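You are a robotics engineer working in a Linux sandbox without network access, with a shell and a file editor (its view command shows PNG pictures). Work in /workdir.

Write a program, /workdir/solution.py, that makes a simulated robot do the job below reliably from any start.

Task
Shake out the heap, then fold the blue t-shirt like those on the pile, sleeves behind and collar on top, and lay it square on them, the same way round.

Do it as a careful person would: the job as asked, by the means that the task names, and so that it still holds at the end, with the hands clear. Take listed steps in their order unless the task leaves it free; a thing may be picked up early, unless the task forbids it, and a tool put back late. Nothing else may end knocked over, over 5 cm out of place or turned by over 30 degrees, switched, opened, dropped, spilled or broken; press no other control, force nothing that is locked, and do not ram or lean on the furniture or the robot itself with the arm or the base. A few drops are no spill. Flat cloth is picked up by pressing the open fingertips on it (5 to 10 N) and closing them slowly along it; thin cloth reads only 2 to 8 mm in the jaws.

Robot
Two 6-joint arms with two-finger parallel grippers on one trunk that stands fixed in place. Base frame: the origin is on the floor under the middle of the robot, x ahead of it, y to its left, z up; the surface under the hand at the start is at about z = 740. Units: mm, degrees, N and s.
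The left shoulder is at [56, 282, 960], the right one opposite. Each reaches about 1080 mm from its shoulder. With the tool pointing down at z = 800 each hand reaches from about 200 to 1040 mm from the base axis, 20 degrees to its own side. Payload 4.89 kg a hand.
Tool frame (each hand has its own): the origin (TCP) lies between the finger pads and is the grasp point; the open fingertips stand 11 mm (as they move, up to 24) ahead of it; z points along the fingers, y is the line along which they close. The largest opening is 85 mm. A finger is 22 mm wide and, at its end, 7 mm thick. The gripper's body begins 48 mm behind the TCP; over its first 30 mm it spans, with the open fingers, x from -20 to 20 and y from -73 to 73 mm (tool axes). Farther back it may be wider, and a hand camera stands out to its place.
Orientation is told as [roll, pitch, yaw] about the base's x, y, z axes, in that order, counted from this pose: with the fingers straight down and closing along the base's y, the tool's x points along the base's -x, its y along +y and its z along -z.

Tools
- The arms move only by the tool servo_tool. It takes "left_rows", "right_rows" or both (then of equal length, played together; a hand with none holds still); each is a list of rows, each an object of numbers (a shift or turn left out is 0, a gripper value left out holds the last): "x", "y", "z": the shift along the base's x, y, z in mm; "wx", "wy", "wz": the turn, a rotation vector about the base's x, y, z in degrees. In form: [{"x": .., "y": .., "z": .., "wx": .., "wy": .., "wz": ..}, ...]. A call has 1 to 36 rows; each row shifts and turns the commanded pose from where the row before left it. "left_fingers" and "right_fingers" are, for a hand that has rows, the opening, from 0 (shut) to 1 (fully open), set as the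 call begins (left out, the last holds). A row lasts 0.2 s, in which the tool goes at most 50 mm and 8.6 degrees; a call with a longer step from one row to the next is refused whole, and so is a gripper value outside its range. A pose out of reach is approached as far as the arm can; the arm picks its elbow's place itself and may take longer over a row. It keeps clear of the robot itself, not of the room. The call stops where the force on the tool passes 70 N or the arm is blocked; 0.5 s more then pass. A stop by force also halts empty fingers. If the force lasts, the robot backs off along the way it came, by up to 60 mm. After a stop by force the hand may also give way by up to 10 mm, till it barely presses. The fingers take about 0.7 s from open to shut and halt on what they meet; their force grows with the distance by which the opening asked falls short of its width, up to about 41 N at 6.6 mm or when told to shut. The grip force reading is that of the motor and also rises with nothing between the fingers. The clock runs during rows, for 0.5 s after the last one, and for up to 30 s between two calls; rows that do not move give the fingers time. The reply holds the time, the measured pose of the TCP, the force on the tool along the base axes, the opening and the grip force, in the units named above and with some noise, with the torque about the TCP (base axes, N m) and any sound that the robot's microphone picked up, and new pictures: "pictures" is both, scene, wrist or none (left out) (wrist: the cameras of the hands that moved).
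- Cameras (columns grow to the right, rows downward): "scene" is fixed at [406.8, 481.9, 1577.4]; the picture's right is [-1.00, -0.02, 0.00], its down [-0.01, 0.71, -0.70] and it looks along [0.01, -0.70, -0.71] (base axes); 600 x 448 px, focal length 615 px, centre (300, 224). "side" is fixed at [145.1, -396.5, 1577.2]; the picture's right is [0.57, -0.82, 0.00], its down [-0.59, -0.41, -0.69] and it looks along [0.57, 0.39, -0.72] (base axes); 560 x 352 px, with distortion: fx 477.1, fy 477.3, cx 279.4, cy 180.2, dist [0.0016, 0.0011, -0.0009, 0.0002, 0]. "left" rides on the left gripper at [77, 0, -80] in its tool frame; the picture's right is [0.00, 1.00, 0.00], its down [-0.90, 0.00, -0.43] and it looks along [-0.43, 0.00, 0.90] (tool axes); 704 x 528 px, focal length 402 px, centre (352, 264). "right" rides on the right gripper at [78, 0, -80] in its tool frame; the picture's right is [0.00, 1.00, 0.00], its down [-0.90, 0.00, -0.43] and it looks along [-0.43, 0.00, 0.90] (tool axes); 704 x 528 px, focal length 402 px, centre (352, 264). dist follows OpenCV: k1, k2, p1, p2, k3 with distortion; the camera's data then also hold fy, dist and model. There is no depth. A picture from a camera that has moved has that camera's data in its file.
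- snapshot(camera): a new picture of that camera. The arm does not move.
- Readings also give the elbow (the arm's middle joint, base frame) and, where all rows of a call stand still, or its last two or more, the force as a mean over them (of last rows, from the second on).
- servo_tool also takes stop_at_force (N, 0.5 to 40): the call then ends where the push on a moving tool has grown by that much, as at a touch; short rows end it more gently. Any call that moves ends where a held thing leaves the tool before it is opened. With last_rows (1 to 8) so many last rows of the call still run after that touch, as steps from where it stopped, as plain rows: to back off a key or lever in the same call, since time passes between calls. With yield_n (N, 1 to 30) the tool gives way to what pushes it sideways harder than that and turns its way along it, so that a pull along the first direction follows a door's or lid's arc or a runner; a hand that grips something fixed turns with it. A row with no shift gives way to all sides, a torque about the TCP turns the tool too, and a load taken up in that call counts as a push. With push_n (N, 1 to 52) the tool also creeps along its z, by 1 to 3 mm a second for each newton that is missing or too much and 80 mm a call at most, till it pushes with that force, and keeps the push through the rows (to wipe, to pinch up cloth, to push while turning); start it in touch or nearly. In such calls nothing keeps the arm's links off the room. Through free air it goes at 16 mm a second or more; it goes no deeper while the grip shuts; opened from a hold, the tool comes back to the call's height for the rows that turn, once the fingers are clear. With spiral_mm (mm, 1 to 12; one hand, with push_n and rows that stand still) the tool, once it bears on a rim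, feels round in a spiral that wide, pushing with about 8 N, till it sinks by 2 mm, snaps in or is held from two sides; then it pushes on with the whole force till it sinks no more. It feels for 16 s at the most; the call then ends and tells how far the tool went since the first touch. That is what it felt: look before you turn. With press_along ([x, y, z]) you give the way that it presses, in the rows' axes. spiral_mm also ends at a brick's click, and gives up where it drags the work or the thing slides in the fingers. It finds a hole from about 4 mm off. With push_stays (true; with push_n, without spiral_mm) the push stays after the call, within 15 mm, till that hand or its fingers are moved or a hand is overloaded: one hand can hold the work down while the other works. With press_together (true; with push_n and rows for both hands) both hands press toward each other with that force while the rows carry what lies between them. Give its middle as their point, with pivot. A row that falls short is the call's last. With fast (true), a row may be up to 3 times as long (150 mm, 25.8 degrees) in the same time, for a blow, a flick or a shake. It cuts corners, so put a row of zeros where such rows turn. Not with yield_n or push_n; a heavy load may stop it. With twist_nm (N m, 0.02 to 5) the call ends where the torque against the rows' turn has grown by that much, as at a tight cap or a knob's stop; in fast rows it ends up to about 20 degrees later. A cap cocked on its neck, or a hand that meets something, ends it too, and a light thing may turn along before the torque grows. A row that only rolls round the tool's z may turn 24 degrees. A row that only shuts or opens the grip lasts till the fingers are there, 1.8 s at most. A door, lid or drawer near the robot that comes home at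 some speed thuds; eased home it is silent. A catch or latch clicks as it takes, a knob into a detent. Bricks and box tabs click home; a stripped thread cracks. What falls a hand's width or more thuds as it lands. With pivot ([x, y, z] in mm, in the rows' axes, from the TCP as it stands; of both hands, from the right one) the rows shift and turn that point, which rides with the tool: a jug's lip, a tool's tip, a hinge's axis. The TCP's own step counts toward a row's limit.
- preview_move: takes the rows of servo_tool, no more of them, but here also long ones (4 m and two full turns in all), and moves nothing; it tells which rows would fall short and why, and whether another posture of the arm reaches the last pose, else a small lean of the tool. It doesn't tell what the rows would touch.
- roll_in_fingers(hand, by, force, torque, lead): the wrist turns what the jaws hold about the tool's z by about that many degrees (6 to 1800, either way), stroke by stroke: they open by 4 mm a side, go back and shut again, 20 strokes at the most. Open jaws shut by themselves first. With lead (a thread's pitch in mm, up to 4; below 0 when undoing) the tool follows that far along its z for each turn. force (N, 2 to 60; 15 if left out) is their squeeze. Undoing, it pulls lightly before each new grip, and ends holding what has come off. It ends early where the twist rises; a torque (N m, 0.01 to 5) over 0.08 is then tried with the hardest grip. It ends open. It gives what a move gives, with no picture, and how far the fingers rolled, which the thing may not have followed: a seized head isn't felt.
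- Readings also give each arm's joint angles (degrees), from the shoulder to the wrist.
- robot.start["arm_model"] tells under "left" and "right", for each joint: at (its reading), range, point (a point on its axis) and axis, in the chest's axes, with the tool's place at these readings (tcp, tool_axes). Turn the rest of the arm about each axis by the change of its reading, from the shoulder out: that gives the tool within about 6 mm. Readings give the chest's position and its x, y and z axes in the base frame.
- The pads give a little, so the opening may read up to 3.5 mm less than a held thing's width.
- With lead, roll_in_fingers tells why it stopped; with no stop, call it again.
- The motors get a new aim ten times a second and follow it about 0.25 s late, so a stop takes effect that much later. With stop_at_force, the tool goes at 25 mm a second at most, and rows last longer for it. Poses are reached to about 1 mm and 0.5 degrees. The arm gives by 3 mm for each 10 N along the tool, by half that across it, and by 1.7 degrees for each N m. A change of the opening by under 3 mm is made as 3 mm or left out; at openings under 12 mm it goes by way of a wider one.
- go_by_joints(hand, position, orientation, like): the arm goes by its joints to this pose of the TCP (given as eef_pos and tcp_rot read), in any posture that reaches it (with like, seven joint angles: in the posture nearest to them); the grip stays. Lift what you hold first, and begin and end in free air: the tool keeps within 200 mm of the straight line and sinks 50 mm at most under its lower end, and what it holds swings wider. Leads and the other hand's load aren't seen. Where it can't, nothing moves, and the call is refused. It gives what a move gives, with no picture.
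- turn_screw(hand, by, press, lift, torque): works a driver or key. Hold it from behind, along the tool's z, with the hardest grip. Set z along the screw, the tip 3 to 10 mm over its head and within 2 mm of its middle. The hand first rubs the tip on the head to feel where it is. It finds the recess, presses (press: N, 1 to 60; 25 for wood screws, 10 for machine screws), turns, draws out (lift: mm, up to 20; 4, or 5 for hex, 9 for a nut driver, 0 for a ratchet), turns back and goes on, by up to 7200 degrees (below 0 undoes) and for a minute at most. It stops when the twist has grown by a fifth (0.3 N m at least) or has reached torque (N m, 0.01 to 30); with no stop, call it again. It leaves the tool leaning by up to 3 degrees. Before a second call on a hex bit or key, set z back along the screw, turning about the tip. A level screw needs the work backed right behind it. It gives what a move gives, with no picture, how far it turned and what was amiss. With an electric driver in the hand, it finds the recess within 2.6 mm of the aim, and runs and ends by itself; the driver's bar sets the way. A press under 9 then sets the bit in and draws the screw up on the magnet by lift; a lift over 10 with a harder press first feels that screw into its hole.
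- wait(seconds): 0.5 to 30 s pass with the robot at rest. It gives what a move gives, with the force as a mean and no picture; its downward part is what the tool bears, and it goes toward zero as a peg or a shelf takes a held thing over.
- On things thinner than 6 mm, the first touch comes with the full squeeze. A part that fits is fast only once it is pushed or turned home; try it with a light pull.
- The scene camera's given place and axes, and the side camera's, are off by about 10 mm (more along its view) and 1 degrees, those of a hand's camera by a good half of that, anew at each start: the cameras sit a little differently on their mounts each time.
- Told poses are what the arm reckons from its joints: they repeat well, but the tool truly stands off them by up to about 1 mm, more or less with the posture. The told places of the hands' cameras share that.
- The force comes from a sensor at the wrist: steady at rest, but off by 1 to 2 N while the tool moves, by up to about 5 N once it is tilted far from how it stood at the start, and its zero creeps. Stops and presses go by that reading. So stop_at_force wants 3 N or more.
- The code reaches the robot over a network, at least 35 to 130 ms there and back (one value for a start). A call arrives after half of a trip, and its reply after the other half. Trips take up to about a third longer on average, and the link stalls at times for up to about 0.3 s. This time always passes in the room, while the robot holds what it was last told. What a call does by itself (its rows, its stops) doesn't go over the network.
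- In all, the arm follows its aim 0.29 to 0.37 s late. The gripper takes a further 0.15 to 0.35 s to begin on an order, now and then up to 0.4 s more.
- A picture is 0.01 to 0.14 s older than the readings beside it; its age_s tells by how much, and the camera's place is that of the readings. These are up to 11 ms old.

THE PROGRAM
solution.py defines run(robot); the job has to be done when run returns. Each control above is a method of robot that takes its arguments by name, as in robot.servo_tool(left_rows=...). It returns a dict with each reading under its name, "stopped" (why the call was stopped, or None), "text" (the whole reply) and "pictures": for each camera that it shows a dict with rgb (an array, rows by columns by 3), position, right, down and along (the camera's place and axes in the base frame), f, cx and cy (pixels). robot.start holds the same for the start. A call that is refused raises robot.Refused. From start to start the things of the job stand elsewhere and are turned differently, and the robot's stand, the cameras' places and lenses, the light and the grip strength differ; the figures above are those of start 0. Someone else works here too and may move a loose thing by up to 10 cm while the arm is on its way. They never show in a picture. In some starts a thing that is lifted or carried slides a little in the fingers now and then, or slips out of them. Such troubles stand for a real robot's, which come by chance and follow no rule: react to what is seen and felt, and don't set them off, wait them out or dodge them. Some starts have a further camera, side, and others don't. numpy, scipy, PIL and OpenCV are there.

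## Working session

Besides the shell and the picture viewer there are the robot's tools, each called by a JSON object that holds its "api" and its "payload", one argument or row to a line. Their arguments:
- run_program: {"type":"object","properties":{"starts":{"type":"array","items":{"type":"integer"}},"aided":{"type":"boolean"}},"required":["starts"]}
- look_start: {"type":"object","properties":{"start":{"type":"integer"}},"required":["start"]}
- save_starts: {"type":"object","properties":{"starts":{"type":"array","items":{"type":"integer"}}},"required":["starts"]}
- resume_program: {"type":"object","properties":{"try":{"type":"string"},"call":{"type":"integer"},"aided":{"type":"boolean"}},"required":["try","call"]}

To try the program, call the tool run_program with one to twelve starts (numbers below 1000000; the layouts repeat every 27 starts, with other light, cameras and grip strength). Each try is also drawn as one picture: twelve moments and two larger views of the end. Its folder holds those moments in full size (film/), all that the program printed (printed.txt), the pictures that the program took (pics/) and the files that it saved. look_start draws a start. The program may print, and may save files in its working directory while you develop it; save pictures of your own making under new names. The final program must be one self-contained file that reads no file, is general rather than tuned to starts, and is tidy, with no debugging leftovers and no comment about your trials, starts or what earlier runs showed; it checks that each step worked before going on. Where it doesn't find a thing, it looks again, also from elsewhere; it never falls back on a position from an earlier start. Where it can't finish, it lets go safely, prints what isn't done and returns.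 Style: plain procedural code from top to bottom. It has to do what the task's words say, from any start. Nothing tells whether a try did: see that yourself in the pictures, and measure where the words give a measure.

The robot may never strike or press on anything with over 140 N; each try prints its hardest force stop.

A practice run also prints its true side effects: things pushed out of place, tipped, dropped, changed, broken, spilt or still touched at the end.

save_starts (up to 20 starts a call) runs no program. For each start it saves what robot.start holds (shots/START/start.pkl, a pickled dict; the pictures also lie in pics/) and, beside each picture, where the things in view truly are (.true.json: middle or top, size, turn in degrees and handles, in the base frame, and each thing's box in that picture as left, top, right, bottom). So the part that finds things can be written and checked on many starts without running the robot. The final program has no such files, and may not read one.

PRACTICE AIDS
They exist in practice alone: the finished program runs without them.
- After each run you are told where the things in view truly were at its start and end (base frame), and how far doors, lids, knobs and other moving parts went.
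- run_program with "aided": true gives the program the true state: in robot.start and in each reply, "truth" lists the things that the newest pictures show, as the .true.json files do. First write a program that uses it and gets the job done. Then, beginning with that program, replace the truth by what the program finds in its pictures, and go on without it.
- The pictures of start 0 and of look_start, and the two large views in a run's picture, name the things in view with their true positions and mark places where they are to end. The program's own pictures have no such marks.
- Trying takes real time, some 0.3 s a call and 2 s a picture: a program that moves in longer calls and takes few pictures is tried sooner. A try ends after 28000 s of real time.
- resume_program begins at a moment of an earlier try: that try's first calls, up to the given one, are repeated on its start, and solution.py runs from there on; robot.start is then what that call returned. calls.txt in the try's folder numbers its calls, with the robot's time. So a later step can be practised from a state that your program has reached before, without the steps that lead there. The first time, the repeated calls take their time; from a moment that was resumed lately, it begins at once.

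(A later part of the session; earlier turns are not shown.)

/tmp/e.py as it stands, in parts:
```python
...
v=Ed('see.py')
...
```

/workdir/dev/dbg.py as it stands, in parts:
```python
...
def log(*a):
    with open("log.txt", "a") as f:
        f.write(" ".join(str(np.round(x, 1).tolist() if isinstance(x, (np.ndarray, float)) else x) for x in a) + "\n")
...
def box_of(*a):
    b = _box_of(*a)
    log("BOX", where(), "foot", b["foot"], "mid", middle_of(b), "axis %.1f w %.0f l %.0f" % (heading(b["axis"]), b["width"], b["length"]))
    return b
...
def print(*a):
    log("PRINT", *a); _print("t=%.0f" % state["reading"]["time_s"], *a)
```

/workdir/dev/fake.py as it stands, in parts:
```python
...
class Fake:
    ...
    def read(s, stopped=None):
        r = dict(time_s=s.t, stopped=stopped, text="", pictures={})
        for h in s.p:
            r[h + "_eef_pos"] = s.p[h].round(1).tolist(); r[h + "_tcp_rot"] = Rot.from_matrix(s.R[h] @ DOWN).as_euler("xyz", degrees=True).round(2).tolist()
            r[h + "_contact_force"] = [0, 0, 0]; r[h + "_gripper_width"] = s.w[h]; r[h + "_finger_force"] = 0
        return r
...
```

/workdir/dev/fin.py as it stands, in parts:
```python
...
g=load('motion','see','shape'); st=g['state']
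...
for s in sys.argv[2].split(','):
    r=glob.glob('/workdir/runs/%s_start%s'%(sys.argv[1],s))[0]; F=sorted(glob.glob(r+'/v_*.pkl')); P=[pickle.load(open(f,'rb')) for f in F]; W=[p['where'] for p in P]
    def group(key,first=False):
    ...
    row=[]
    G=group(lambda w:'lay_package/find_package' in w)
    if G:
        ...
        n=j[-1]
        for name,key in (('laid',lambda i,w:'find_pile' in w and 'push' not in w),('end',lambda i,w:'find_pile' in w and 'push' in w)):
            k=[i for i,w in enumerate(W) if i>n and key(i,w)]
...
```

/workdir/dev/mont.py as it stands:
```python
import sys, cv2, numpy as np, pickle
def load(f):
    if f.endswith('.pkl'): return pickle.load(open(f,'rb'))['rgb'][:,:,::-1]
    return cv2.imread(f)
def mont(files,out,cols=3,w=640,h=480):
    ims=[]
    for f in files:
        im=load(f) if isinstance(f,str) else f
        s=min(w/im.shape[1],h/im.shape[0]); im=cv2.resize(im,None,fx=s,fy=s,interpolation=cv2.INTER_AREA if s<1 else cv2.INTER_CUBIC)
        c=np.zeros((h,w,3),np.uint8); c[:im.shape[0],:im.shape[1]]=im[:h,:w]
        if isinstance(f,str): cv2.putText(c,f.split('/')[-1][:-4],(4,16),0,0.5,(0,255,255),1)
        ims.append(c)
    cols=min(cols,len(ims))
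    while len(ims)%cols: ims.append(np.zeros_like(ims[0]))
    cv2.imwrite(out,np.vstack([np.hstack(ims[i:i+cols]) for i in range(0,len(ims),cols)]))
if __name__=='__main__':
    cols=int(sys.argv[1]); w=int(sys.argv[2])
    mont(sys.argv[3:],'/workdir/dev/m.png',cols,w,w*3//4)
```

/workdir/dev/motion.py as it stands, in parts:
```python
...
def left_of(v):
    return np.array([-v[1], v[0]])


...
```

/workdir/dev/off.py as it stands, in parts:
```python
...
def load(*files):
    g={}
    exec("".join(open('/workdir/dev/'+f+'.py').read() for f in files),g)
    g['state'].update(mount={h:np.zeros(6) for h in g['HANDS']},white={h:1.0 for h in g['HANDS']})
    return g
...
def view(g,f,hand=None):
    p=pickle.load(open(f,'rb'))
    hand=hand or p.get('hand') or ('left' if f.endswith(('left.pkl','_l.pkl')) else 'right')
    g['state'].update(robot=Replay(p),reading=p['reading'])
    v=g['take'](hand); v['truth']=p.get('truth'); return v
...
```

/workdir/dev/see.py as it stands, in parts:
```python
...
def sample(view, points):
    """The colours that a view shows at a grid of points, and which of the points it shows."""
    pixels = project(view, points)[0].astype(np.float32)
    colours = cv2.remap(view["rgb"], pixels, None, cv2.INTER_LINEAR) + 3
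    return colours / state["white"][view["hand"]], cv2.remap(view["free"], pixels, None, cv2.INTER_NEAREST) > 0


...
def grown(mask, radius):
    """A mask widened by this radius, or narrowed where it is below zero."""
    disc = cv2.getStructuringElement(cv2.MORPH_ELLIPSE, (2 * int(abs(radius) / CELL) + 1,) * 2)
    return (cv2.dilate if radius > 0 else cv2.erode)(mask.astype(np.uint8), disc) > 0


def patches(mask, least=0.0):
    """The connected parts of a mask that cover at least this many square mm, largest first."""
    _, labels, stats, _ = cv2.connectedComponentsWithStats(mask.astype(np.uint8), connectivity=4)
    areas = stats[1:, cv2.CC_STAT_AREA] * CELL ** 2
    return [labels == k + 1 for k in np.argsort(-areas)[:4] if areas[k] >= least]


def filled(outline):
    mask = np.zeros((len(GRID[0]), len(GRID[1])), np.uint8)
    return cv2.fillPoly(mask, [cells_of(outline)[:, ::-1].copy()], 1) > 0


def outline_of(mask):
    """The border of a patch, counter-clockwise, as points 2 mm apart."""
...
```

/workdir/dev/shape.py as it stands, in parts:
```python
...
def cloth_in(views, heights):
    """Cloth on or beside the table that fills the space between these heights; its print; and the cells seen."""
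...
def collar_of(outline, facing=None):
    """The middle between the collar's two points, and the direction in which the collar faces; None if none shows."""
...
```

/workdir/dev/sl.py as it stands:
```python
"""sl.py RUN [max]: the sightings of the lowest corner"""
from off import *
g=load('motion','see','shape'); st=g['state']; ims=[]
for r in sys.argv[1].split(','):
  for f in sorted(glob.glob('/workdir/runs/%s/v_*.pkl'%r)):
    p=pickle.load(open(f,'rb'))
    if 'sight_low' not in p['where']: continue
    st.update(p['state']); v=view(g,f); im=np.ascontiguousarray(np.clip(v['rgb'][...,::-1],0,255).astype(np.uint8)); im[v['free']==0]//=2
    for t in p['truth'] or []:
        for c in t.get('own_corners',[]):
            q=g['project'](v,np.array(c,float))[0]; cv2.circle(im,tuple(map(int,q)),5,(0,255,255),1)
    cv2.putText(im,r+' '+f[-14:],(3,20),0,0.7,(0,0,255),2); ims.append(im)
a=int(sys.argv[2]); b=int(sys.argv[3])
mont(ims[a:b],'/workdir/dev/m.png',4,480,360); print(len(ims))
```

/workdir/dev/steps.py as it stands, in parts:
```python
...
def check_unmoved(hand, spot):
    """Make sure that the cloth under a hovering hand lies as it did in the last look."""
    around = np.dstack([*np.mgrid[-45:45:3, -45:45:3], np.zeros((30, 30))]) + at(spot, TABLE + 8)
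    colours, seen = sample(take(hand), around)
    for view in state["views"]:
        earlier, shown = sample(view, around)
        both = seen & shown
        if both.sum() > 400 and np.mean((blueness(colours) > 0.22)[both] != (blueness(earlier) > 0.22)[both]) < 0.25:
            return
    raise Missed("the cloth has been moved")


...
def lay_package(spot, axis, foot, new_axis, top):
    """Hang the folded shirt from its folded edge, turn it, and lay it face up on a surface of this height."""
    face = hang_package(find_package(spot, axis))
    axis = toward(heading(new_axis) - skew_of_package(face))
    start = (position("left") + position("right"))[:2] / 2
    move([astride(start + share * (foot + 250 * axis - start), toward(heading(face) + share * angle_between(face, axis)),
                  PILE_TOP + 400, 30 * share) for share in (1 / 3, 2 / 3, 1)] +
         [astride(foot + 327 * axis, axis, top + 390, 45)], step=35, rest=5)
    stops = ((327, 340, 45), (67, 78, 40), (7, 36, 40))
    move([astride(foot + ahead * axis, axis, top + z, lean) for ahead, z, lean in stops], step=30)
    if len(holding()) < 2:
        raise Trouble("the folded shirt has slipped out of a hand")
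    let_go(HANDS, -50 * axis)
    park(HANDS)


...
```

View /workdir/dev/m.png

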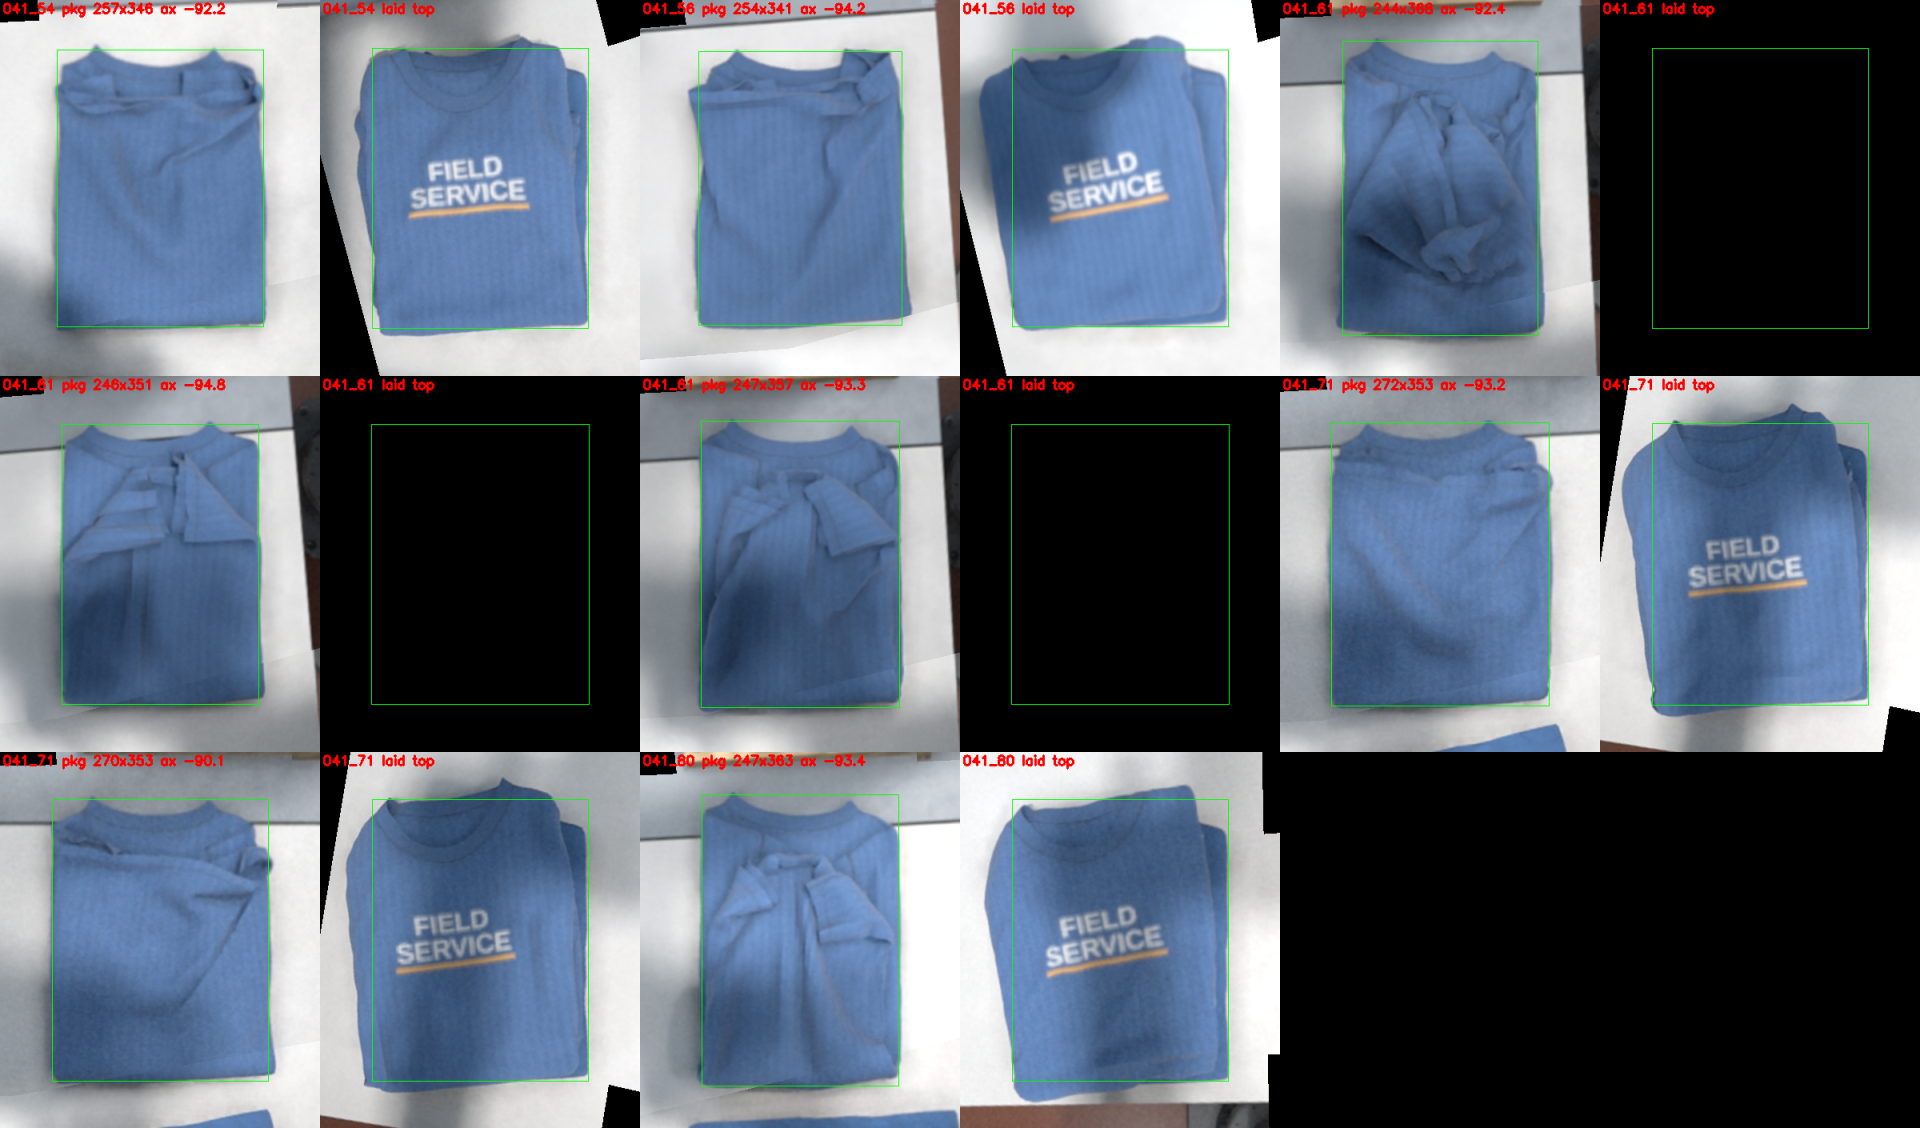

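```bash
cd /workdir/dev; cat > skew.py <<'E'
"""skew.py RUNS: package shape, grips and laid result"""
from off import *
import re, ast
src=open('fin.py').read(); exec(src[src.index("g=load"):src.index("ims=[]")])
nearest=g['nearest']; ab=g['angle_between']
def underline(v,b,z):
    a=b['axis']; u,w=np.meshgrid(np.arange(60,300,1.0),np.arange(-130,130,1.0),indexing='ij')
    c,seen=sample(v,np.dstack([b['foot']+u[...,None]*a+w[...,None]*left_of(a),np.full(u.shape,z)]))
    m=seen&(g['blueness'](c)<-0.15)
    if m.sum()<200: return None
    m=patches(m)[0]; k=np.polyfit(w[m],u[m],1); return u[m].mean(),(w[m].max()+w[m].min())/2,-np.degrees(np.arctan(k[0]))
for r in sys.argv[1:]:
  for r in sorted(glob.glob('/workdir/runs/'+r)):
    F=sorted(glob.glob(r+'/v_*.pkl')); P=[pickle.load(open(f,'rb')) for f in F]; W=[p['where'] for p in P]; s=r.split('/')[-1].replace('start','')
    for n in [i for i in range(len(W)-2) if 'lay_package' in W[i] and 'lay_package' not in W[i+1] and 'find_pile' in W[i+1]]:
        j=[i for i in range(max(n-6,0),n) if 'find_package' in W[i]][-2:]
        st.update(P[j[-1]]['state']); V=[view(g,F[i]) for i in j]
        cl=cloth_in(V,[752])[0]&~grown(filled(st['pile']['outline']),10); o=outline_of(patches(cl)[0]); b=box_of(o,-Y); a=b['axis']
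        if b['width']>b['length']: b=box_of(o,X); a=b['axis']
        d=[(b['foot']-nearest(o,b['foot']+k*90*left_of(a)))@a for k in (1,-1)]; c=collar_of(o,a)
        rd=P[j[-1]+1]['reading']; gl,gr=(np.array(rd[h+'_eef_pos'][:2]) for h in ('left','right'))
        gs=(gl-gr)@a
        st.update(P[n+1]['state']); pile=st['pile']; v=view(g,F[n+1]); u=underline(v,pile,800)
        oo=outline_of(patches(cloth_in([v],[774,789])[0])[0]); al,be=(oo-pile['foot'])@pile['axis'],(oo-pile['foot'])@left_of(pile['axis'])
        w=[P[n]['reading'][h+'_gripper_width'] for h in ('left','right')]
        print('%-7s w %3.0f slant %4.0f gripslant %4.0f collar off %s | line %s | left %3.0f right %3.0f along %3.0f %3.0f'%(s,b['width'],d[0]-d[1],gs,'%4.0f ang %4.1f'%((c[0]-b['foot'])@left_of(a),ab(a,c[1])) if c else '   ?         ','%3.0f %4.0f %4.1f'%u if u else '?',be.max(),-be.min(),al.min(),al.max()),w,pile['foot'].round())
E
python3 skew.py '03[3-6]_start*' '04[01]_start*'
```

```text
034_22  w 268 slant    9 gripslant    0 collar off   -4 ang -8.4 | line 150   -6  4.7 | left 155 right 155 along  -3 364 [56.4, 56.4] [444. 192.]
034_4   w 270 slant    5 gripslant    0 collar off    5 ang -4.2 | line 160   10  5.2 | left 139 right 160 along  -0 384 [56.2, 55.9] [525. 308.]
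035_1   w 286 slant   12 gripslant   -1 collar off   -2 ang -2.0 | line 140   10 -0.9 | left 147 right 154 along -10 357 [56.0, 56.4] [445. 117.]
035_18  w 251 slant   13 gripslant    0 collar off    2 ang -5.9 | line 149    2  3.6 | left 158 right 143 along  -2 362 [55.9, 56.4] [567. 262.]
035_22  w 276 slant   12 gripslant    0 collar off   -0 ang -1.8 | line 141    4  1.2 | left 151 right 145 along -11 359 [56.4, 56.4] [443. 190.]
035_4   w 279 slant    5 gripslant   -1 collar off    0 ang -3.4 | line 151    2  3.8 | left 163 right 138 along   1 371 [55.9, 56.2] [525. 311.]
036_27  w 268 slant    5 gripslant   -0 collar off   -2 ang -3.6 | line 153   20  2.9 | left 154 right 147 along  -3 370 [56.2, 56.2] [456. 180.]
036_49  w 265 slant   10 gripslant   -0 collar off    4 ang  1.1 | line 156   24  3.5 | left 173 right 139 along  -4 368 [55.9, 56.4] [444. 191.]
036_53  w 249 slant    2 gripslant    2 collar off    4 ang -2.3 | line ? | left 546 right -276 along  67 410 [55.9, 55.9] [322. 538.]
040_49  w 265 slant   10 gripslant   -1 collar off    4 ang  1.0 | line 156   20  4.0 | left 169 right 143 along  -6 364 [55.9, 56.4] [444. 191.]
041_54  w 257 slant    5 gripslant    4 collar off    6 ang -1.5 | line 148   14  4.9 | left 157 right 133 along  -9 362 [7.2, 9.1] [494. 186.]
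041_56  w 254 slant    9 gripslant   10 collar off   10 ang  0.3 | line 148   14 10.9 | left 177 right 133 along  -3 363 [5.6, 5.6] [537.  65.]
041_71  w 272 slant    6 gripslant   11 collar off   15 ang  1.6 | line 146   16  5.6 | left 173 right 134 along -15 375 [7.6, 4.4] [399. 381.]
041_71  w 270 slant    7 gripslant    8 collar off   13 ang -1.2 | line 147   30  7.7 | left 167 right 134 along -14 378 [6.4, 6.0] [399. 377.]
041_80  w 247 slant    9 gripslant   14 collar off   11 ang -3.9 | line 149   16 10.8 | left 169 right 134 along -26 369 [7.4, 5.9] [397. 432.]
```

```bash
cd /workdir/dev; sed -i "s/v=view(g,f); im=/v=view(g,f); v['free'][:305]=1; im=/" sl.py; python3 - <<'E'
from off import *
g=load('motion','see','shape','steps'); st=g['state']; ims=[]
for r,ks in (('041_start71',(0,1)),('041_start56',(0,1)),('041_start54',(0,1)),('041_start61',(6,7))):
  F=[f for f in sorted(glob.glob('/workdir/runs/%s/v_*.pkl'%r)) if 'sight_low' in pickle.load(open(f,'rb'))['where']]
  for k in ks:
    f=F[k]; p=pickle.load(open(f,'rb')); st.update(p['state']); v=view(g,f)
    im=np.ascontiguousarray(np.clip(v['rgb'][...,::-1]*1.5,0,255).astype(np.uint8)); m=g['blueness']((v['rgb']+3)/st['white']['left'])>0.33
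    im[m&~g['grown'](m,-2)]=(0,255,0); cv2.putText(im,r+' '+f[-14:],(3,20),0,0.7,(0,0,255),2); ims.append(im)
mont(ims,'/workdir/dev/m.png',4,480,360)
E
```

```text
(no output)
```

View /workdir/dev/m.png

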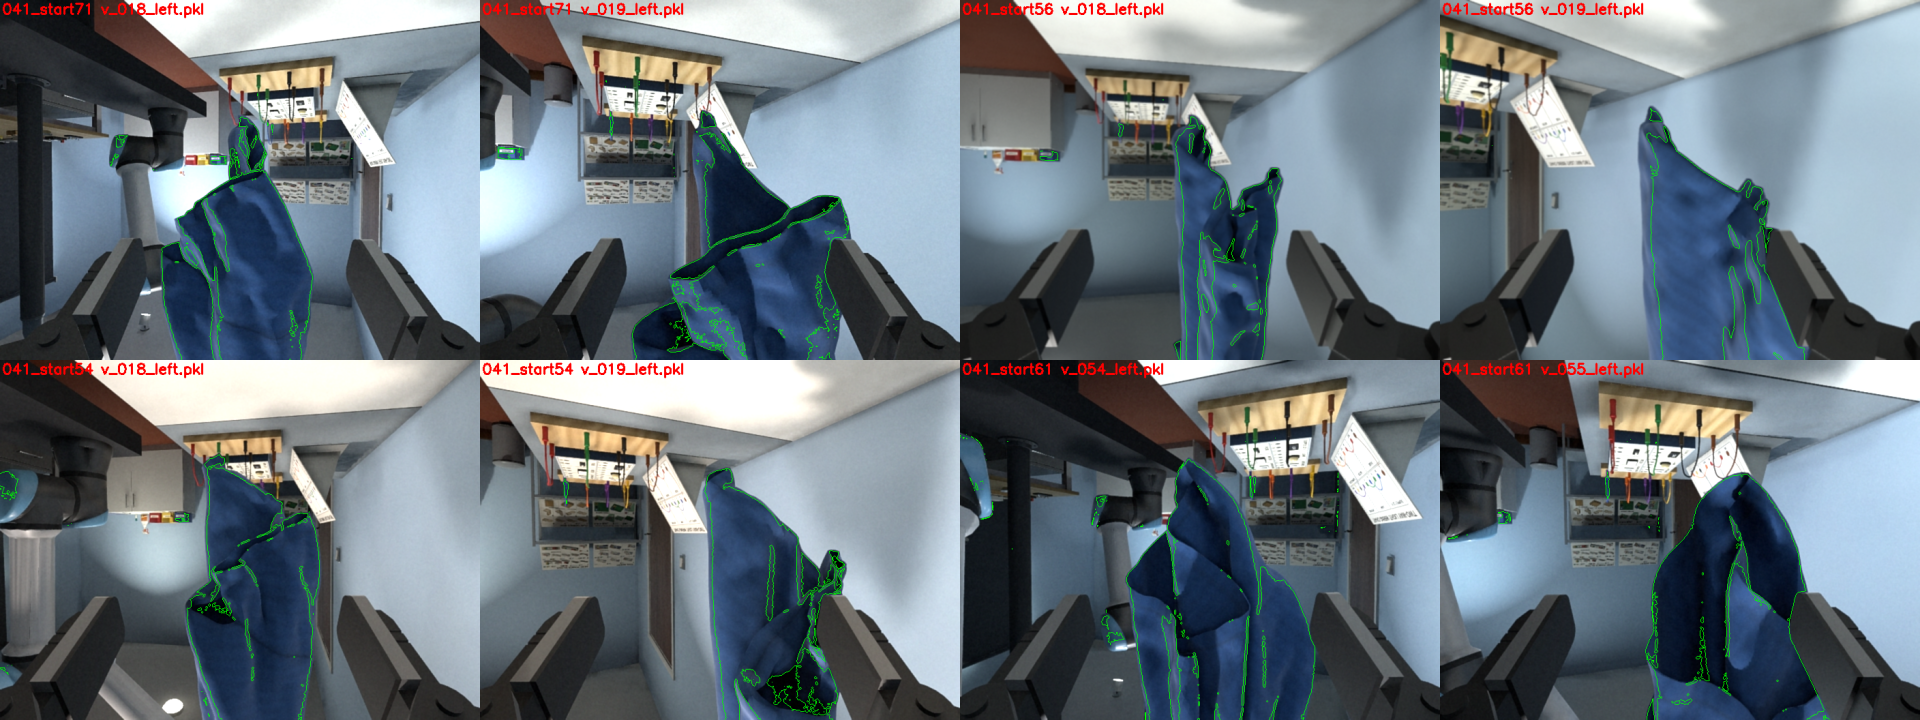

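```bash
cd /workdir/dev; cat > alltops.py <<'E'
import sys,glob,cv2
from mont import mont
F=sorted(glob.glob('/workdir/runs/%s/top_*.png'%sys.argv[1])); a,b=int(sys.argv[2]),int(sys.argv[3]); w=int(sys.argv[4]) if len(sys.argv)>4 else 480
mont([cv2.imread(f) for f in F[a:b]],'/workdir/dev/m.png',1920//w,w,w*410//640); print(len(F))
E
python3 alltops.py 041_start76 1 13
```

```text
25
```

View /workdir/dev/m.png

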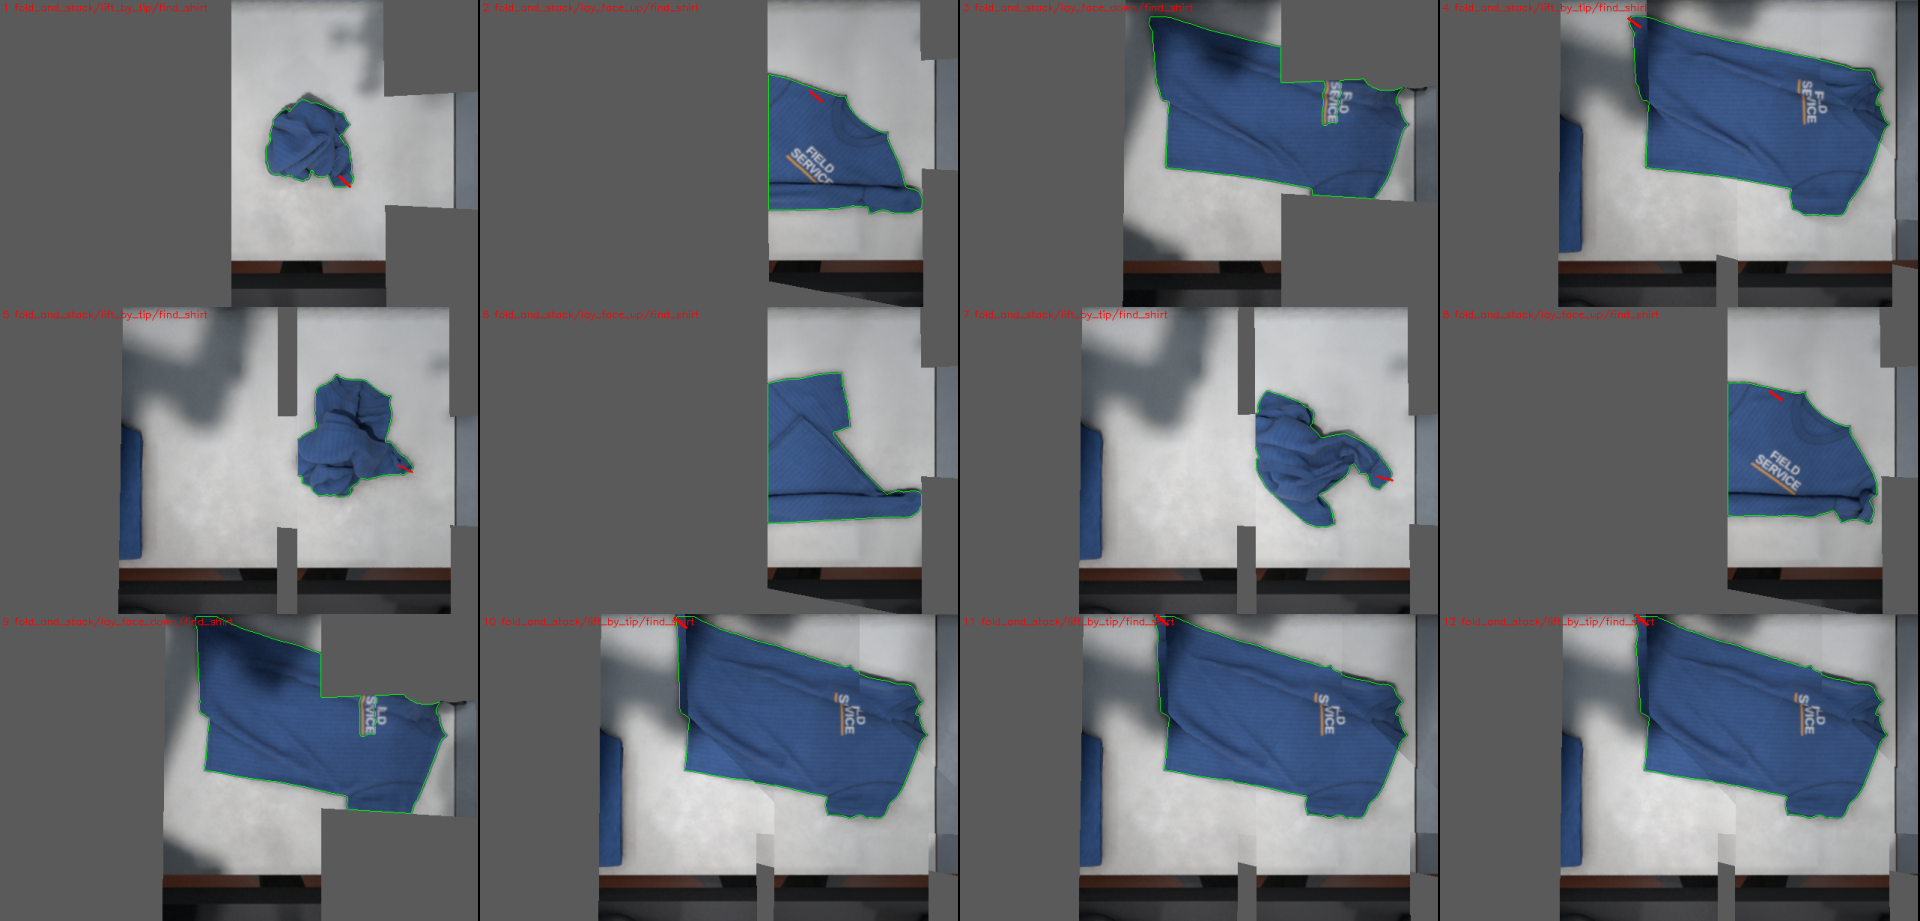

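```bash
cd /workdir/dev; python3 - <<'E'
import sys,glob,cv2,re
from mont import mont
ims=[]
for r in ('041_start80','041_start71'):
    L=[l.split() for l in open('/workdir/runs/%s/log.txt'%r) if l.startswith('INSPECT')]
    k=[int(l[1]) for l in L if 'lift_by_tip' in l[2] or 'lay_face_up' in l[2]]
    for i in k[:16]:
        im=cv2.imread('/workdir/runs/%s/top_%02d.png'%(r,i))[:,130:]; cv2.putText(im,r[-2:]+' %d'%i,(3,50),0,1,(0,255,255),2); ims.append(im)
    ims+=[im*0]*(16-len(k[:16]))
mont(ims,'/workdir/dev/m.png',6,320,258)
E
grep -A2 'lay_face_up' ../runs/041_start76/log.txt | grep -v snap | sed -n '16,45p' | cut -c1-125
```

```text
     left [372.6, 383.2, 829.9] [-2.4, 0.1, -90.2] F [0.6, -0.9, -1.1] w 4.4 7.6 [-17.7, -6.5, 0.0, 147.9, 139.2, 90.9, -107.
     right [642.0, -102.8, 766.7] [0.4, 0.1, -41.3] F [-0.9, -0.7, 7.7] w 4.4 6.5 [16.8, 39.8, 0.0, 95.5, 135.5, 89.7, 58.1]
#55 fold_and_stack/lay_face_up/pinch/pinch/shift t=106.3 real=553 
     left [372.7, 383.2, 829.8] [-2.4, 0.1, -90.2] F [0.5, -0.9, -0.6] w 4.4 8.5 [-17.7, -6.5, 0.0, 147.9, 139.2, 90.9, -107.
     right [641.9, -102.9, 769.7] [0.3, 0.1, -41.3] F [0.2, 0.0, 0.3] w 4.4 6.0 [16.8, 39.5, 0.0, 95.4, 135.1, 89.7, 58.1]
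#56 fold_and_stack/lay_face_up/raise_and_stretch t=110.6 real=583 
     left [481.7, 239.0, 1309.9] [-0.1, 0.1, -90.0] F [0.3, -1.0, -1.3] w 4.4 8.2 [6.3, -2.0, 0.0, 66.7, 64.6, 90.1, -83.7]
     right [382.2, -316.6, 1309.9] [-0.1, -0.2, -90.1] F [0.7, 0.0, -0.5] w 4.0 5.6 [-5.4, -18.2, 0.0, 79.4, 61.2, 90.2, 84.7
#57 fold_and_stack/lay_face_up/raise_and_stretch t=113.3 real=599 STOP stopped in row 2 (right hand): the force on the tool c
     left [488.1, 277.9, 1309.4] [-0.1, 0.1, -90.0] F [-0.4, -2.5, -1.5] w 4.4 8.6 [1.1, -3.2, 0.0, 67.9, 64.6, 90.1, -88.9]
     right [375.5, -356.6, 1309.9] [-0.3, -0.2, -90.0] F [1.2, 1.9, -0.2] w 4.4 5.9 [-13.1, -20.2, 0.0, 80.7, 60.2, 90.2, 76.
#58 fold_and_stack/lay_face_up/raise_and_stretch t=114.2 real=604 
     left [487.8, 274.5, 1309.6] [-0.1, 0.1, -90.0] F [-0.2, -1.7, -0.5] w 4.4 8.5 [1.6, -3.0, 0.0, 67.7, 64.6, 90.1, -88.4]
     right [376.1, -352.8, 1309.7] [-0.3, -0.2, -90.0] F [0.8, 1.2, -0.6] w 4.0 6.1 [-12.3, -20.1, 0.0, 80.6, 60.3, 90.3, 77.
#59 fold_and_stack/lay_face_up/shake t=116.6 real=617 
     left [486.6, 274.3, 1310.0] [0.0, 0.1, -90.0] F [-0.1, -1.5, -1.1] w 4.4 7.5 [1.6, -3.1, 0.0, 67.8, 64.6, 90.1, -88.4]
     right [376.0, -352.7, 1309.9] [-0.2, -0.2, -90.0] F [0.3, 1.8, -0.5] w 4.4 5.3 [-12.3, -20.1, 0.0, 80.6, 60.3, 90.2, 77.
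#60 fold_and_stack/lay_face_up t=121.7 real=652 
     left [812.1, 290.5, 771.9] [-0.2, 0.0, -85.0] F [-0.1, -2.2, -0.5] w 4.4 7.9 [-0.4, 50.2, 0.0, 73.6, 123.5, 90.0, -85.3]
     right [699.4, -337.0, 772.3] [-0.3, 0.1, -85.2] F [0.3, 1.0, 1.4] w 4.4 5.4 [-4.6, 37.7, 0.0, 98.2, 135.6, 90.0, 80.6]
#61 fold_and_stack/lay_face_up/let_go/set_fingers t=123.5 real=666 
     left [812.5, 290.9, 771.9] [-0.1, 0.0, -85.0] F [0.0, -0.3, -0.4] w 50.1 0.0 [-0.4, 50.2, 0.0, 73.6, 123.7, 90.0, -85.4]
     right [699.7, -337.3, 772.2] [-0.2, 0.1, -85.2] F [0.2, 0.4, 1.2] w 4.0 6.0 [-4.6, 37.7, 0.0, 98.3, 135.8, 90.0, 80.6]
#62 fold_and_stack/lay_face_up/let_go/shift t=124.6 real=675 
     left [812.6, 291.1, 816.5] [-0.1, 0.0, -85.0] F [0.3, -0.1, -0.6] w 50.1 0.0 [-0.4, 46.9, 0.0, 72.4, 119.1, 90.0, -85.4]
     right [699.8, -337.2, 772.1] [-0.2, 0.1, -85.2] F [0.3, 0.4, 1.0] w 4.0 6.0 [-4.6, 37.7, 0.0, 98.3, 135.8, 90.0, 80.6]
#63 fold_and_stack/lay_face_up/let_go/shift t=125.7 real=682 
     left [812.3, 290.8, 906.7] [-0.1, 0.0, -85.0] F [0.4, 0.0, -0.2] w 50.1 0.0 [-0.4, 41.5, 0.0, 67.8, 109.2, 90.0, -85.4]
     right [699.8, -337.2, 772.1] [-0.2, 0.1, -85.2] F [0.0, 0.6, 0.4] w 4.0 5.7 [-4.6, 37.7, 0.0, 98.3, 135.8, 90.0, 80.6]
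--
```

View /workdir/dev/m.png

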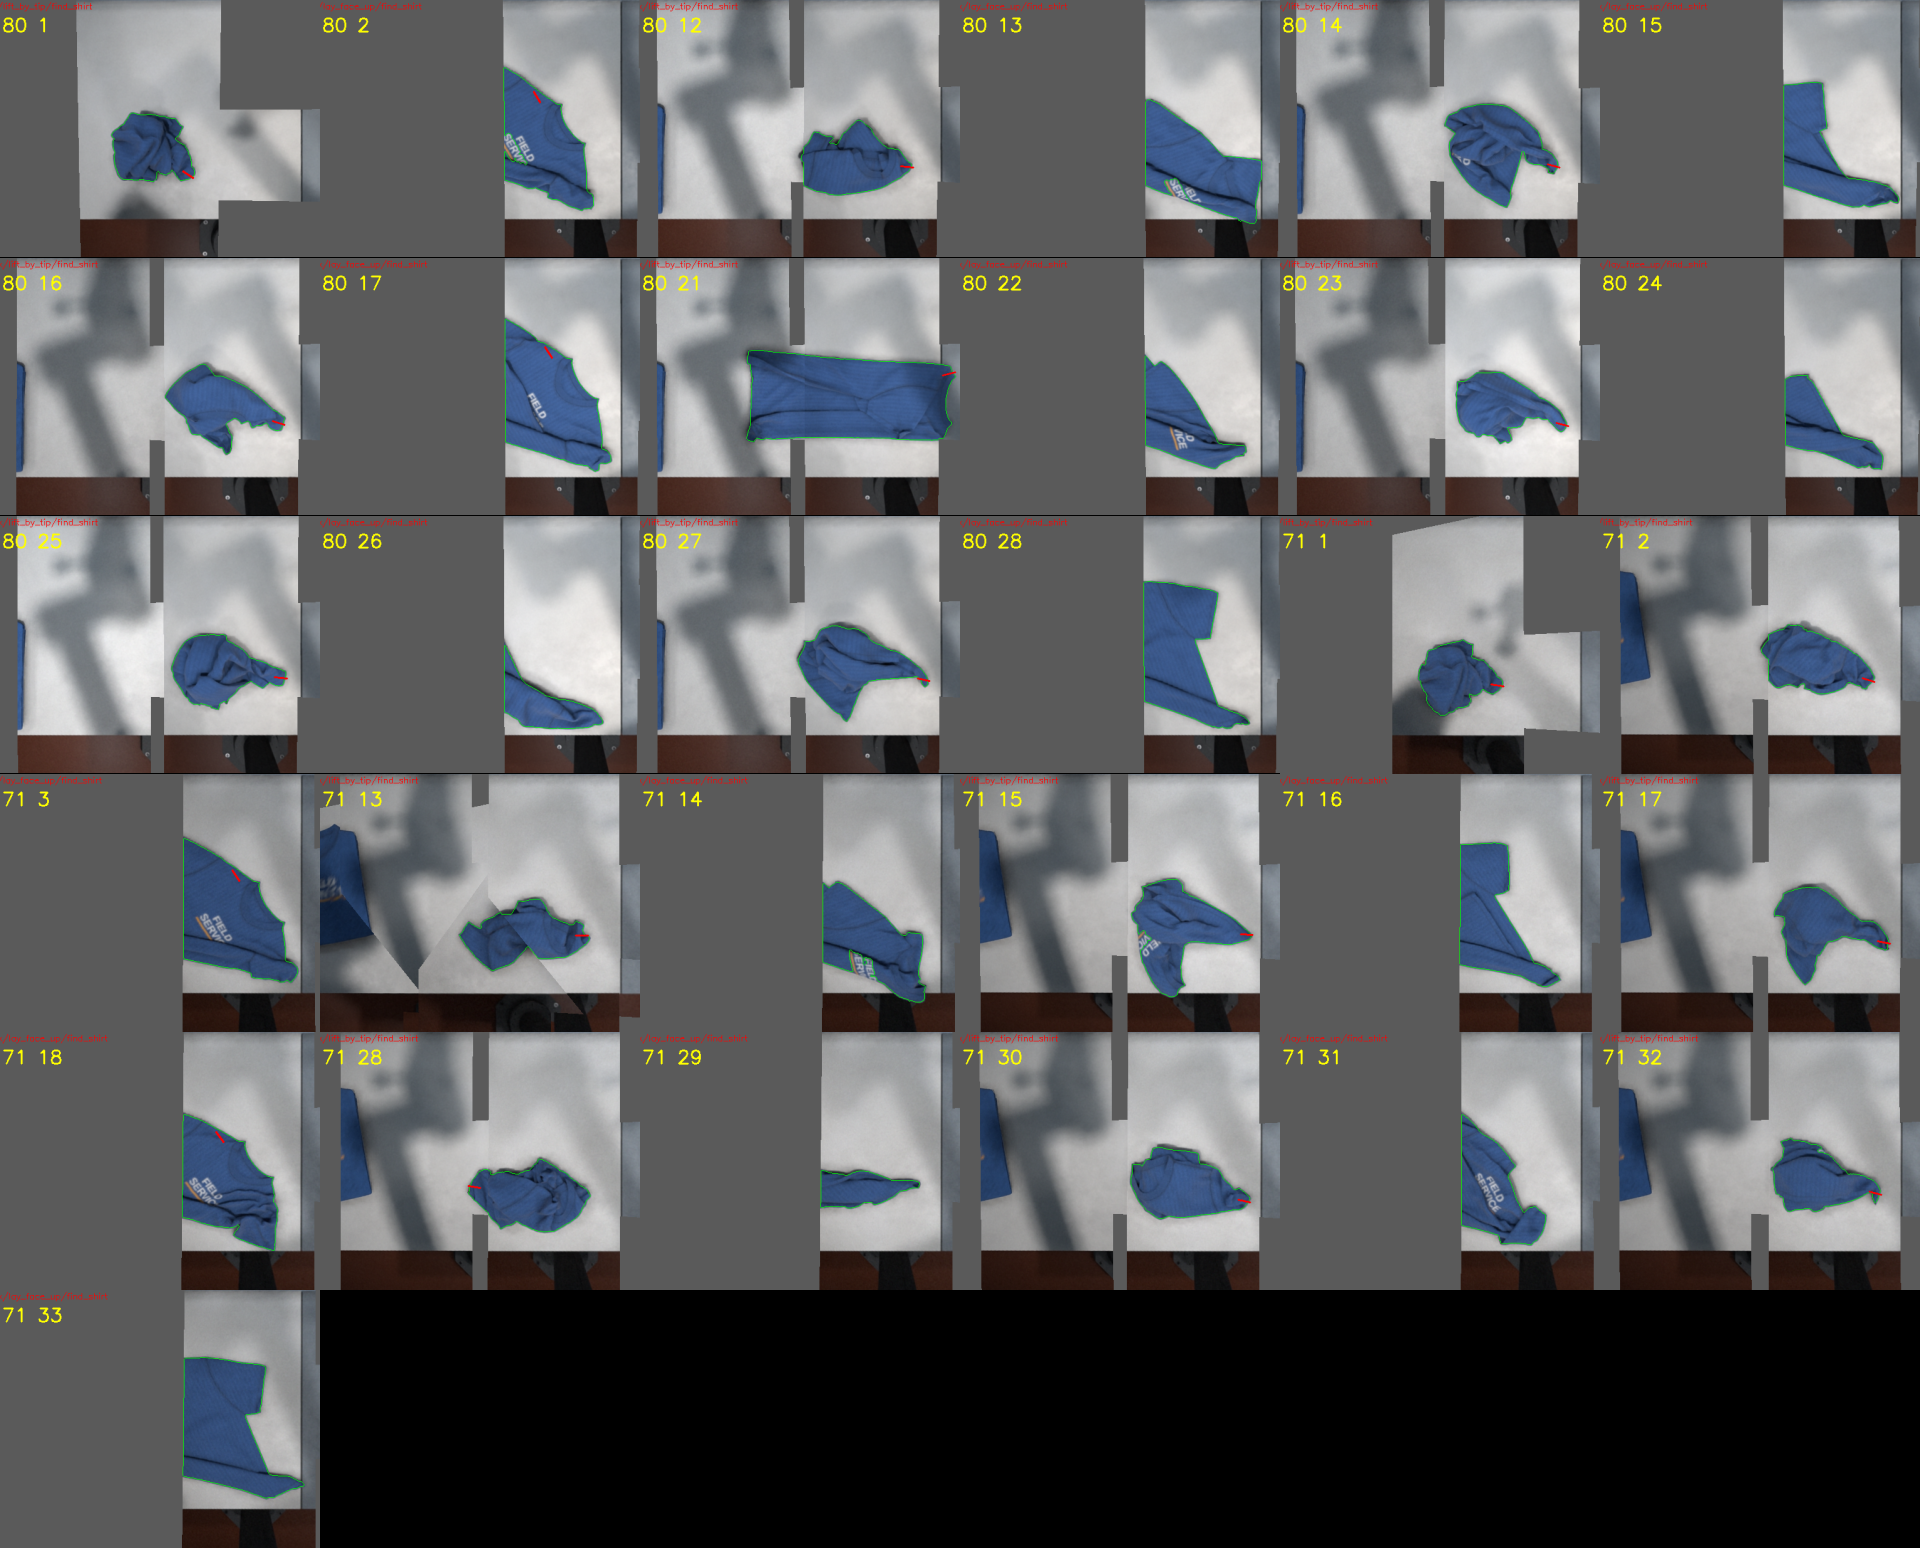

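```bash
cd /workdir/dev; python3 - <<'E'
import sys,glob,cv2,re
from mont import mont
ims=[]
for r,key in (('041_start61',('lay_face_down','fold_far','fold_hem','stack/find_package')),('041_start56',('lay_face_down','fold_far'))):
    L=[l.split() for l in open('/workdir/runs/%s/log.txt'%r) if l.startswith('INSPECT')]
    k=[int(l[1]) for l in L if any(x in l[2] for x in key)]
    for i in k:
        im=cv2.imread('/workdir/runs/%s/top_%02d.png'%(r,i))[:,130:]; cv2.putText(im,r[-2:]+' %d'%i,(3,50),0,1,(0,255,255),2); ims.append(im)
mont(ims,'/workdir/dev/m.png',5,384,310)
E
grep 'PRINT\|PINCH' ../runs/041_start61/log.txt | grep -B1 'too little' | cut -c1-150;  grep  -B4 'too little' ../runs/041_start61/log.txt | grep '^#' | cut -c1-100
```

```text
PINCH {'left': ([829.0, 655.0], -86)}
PRINT Trying again: a pinch caught too little cloth
PINCH {'left': ([840.0, 658.0], -88)}
PRINT Trying again: a pinch caught too little cloth
PINCH {'left': ([842.0, 662.0], -90)}
PRINT An attempt failed: a pinch caught too little cloth
#441 fold_and_stack/lay_face_down/pinch/pinch/let_go/shift t=928.7 real=5557 
#452 fold_and_stack/lay_face_down/pinch/pinch/let_go/shift t=945.9 real=5761 
#463 fold_and_stack/lay_face_down/pinch/pinch/let_go/shift t=963.9 real=5921 
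```

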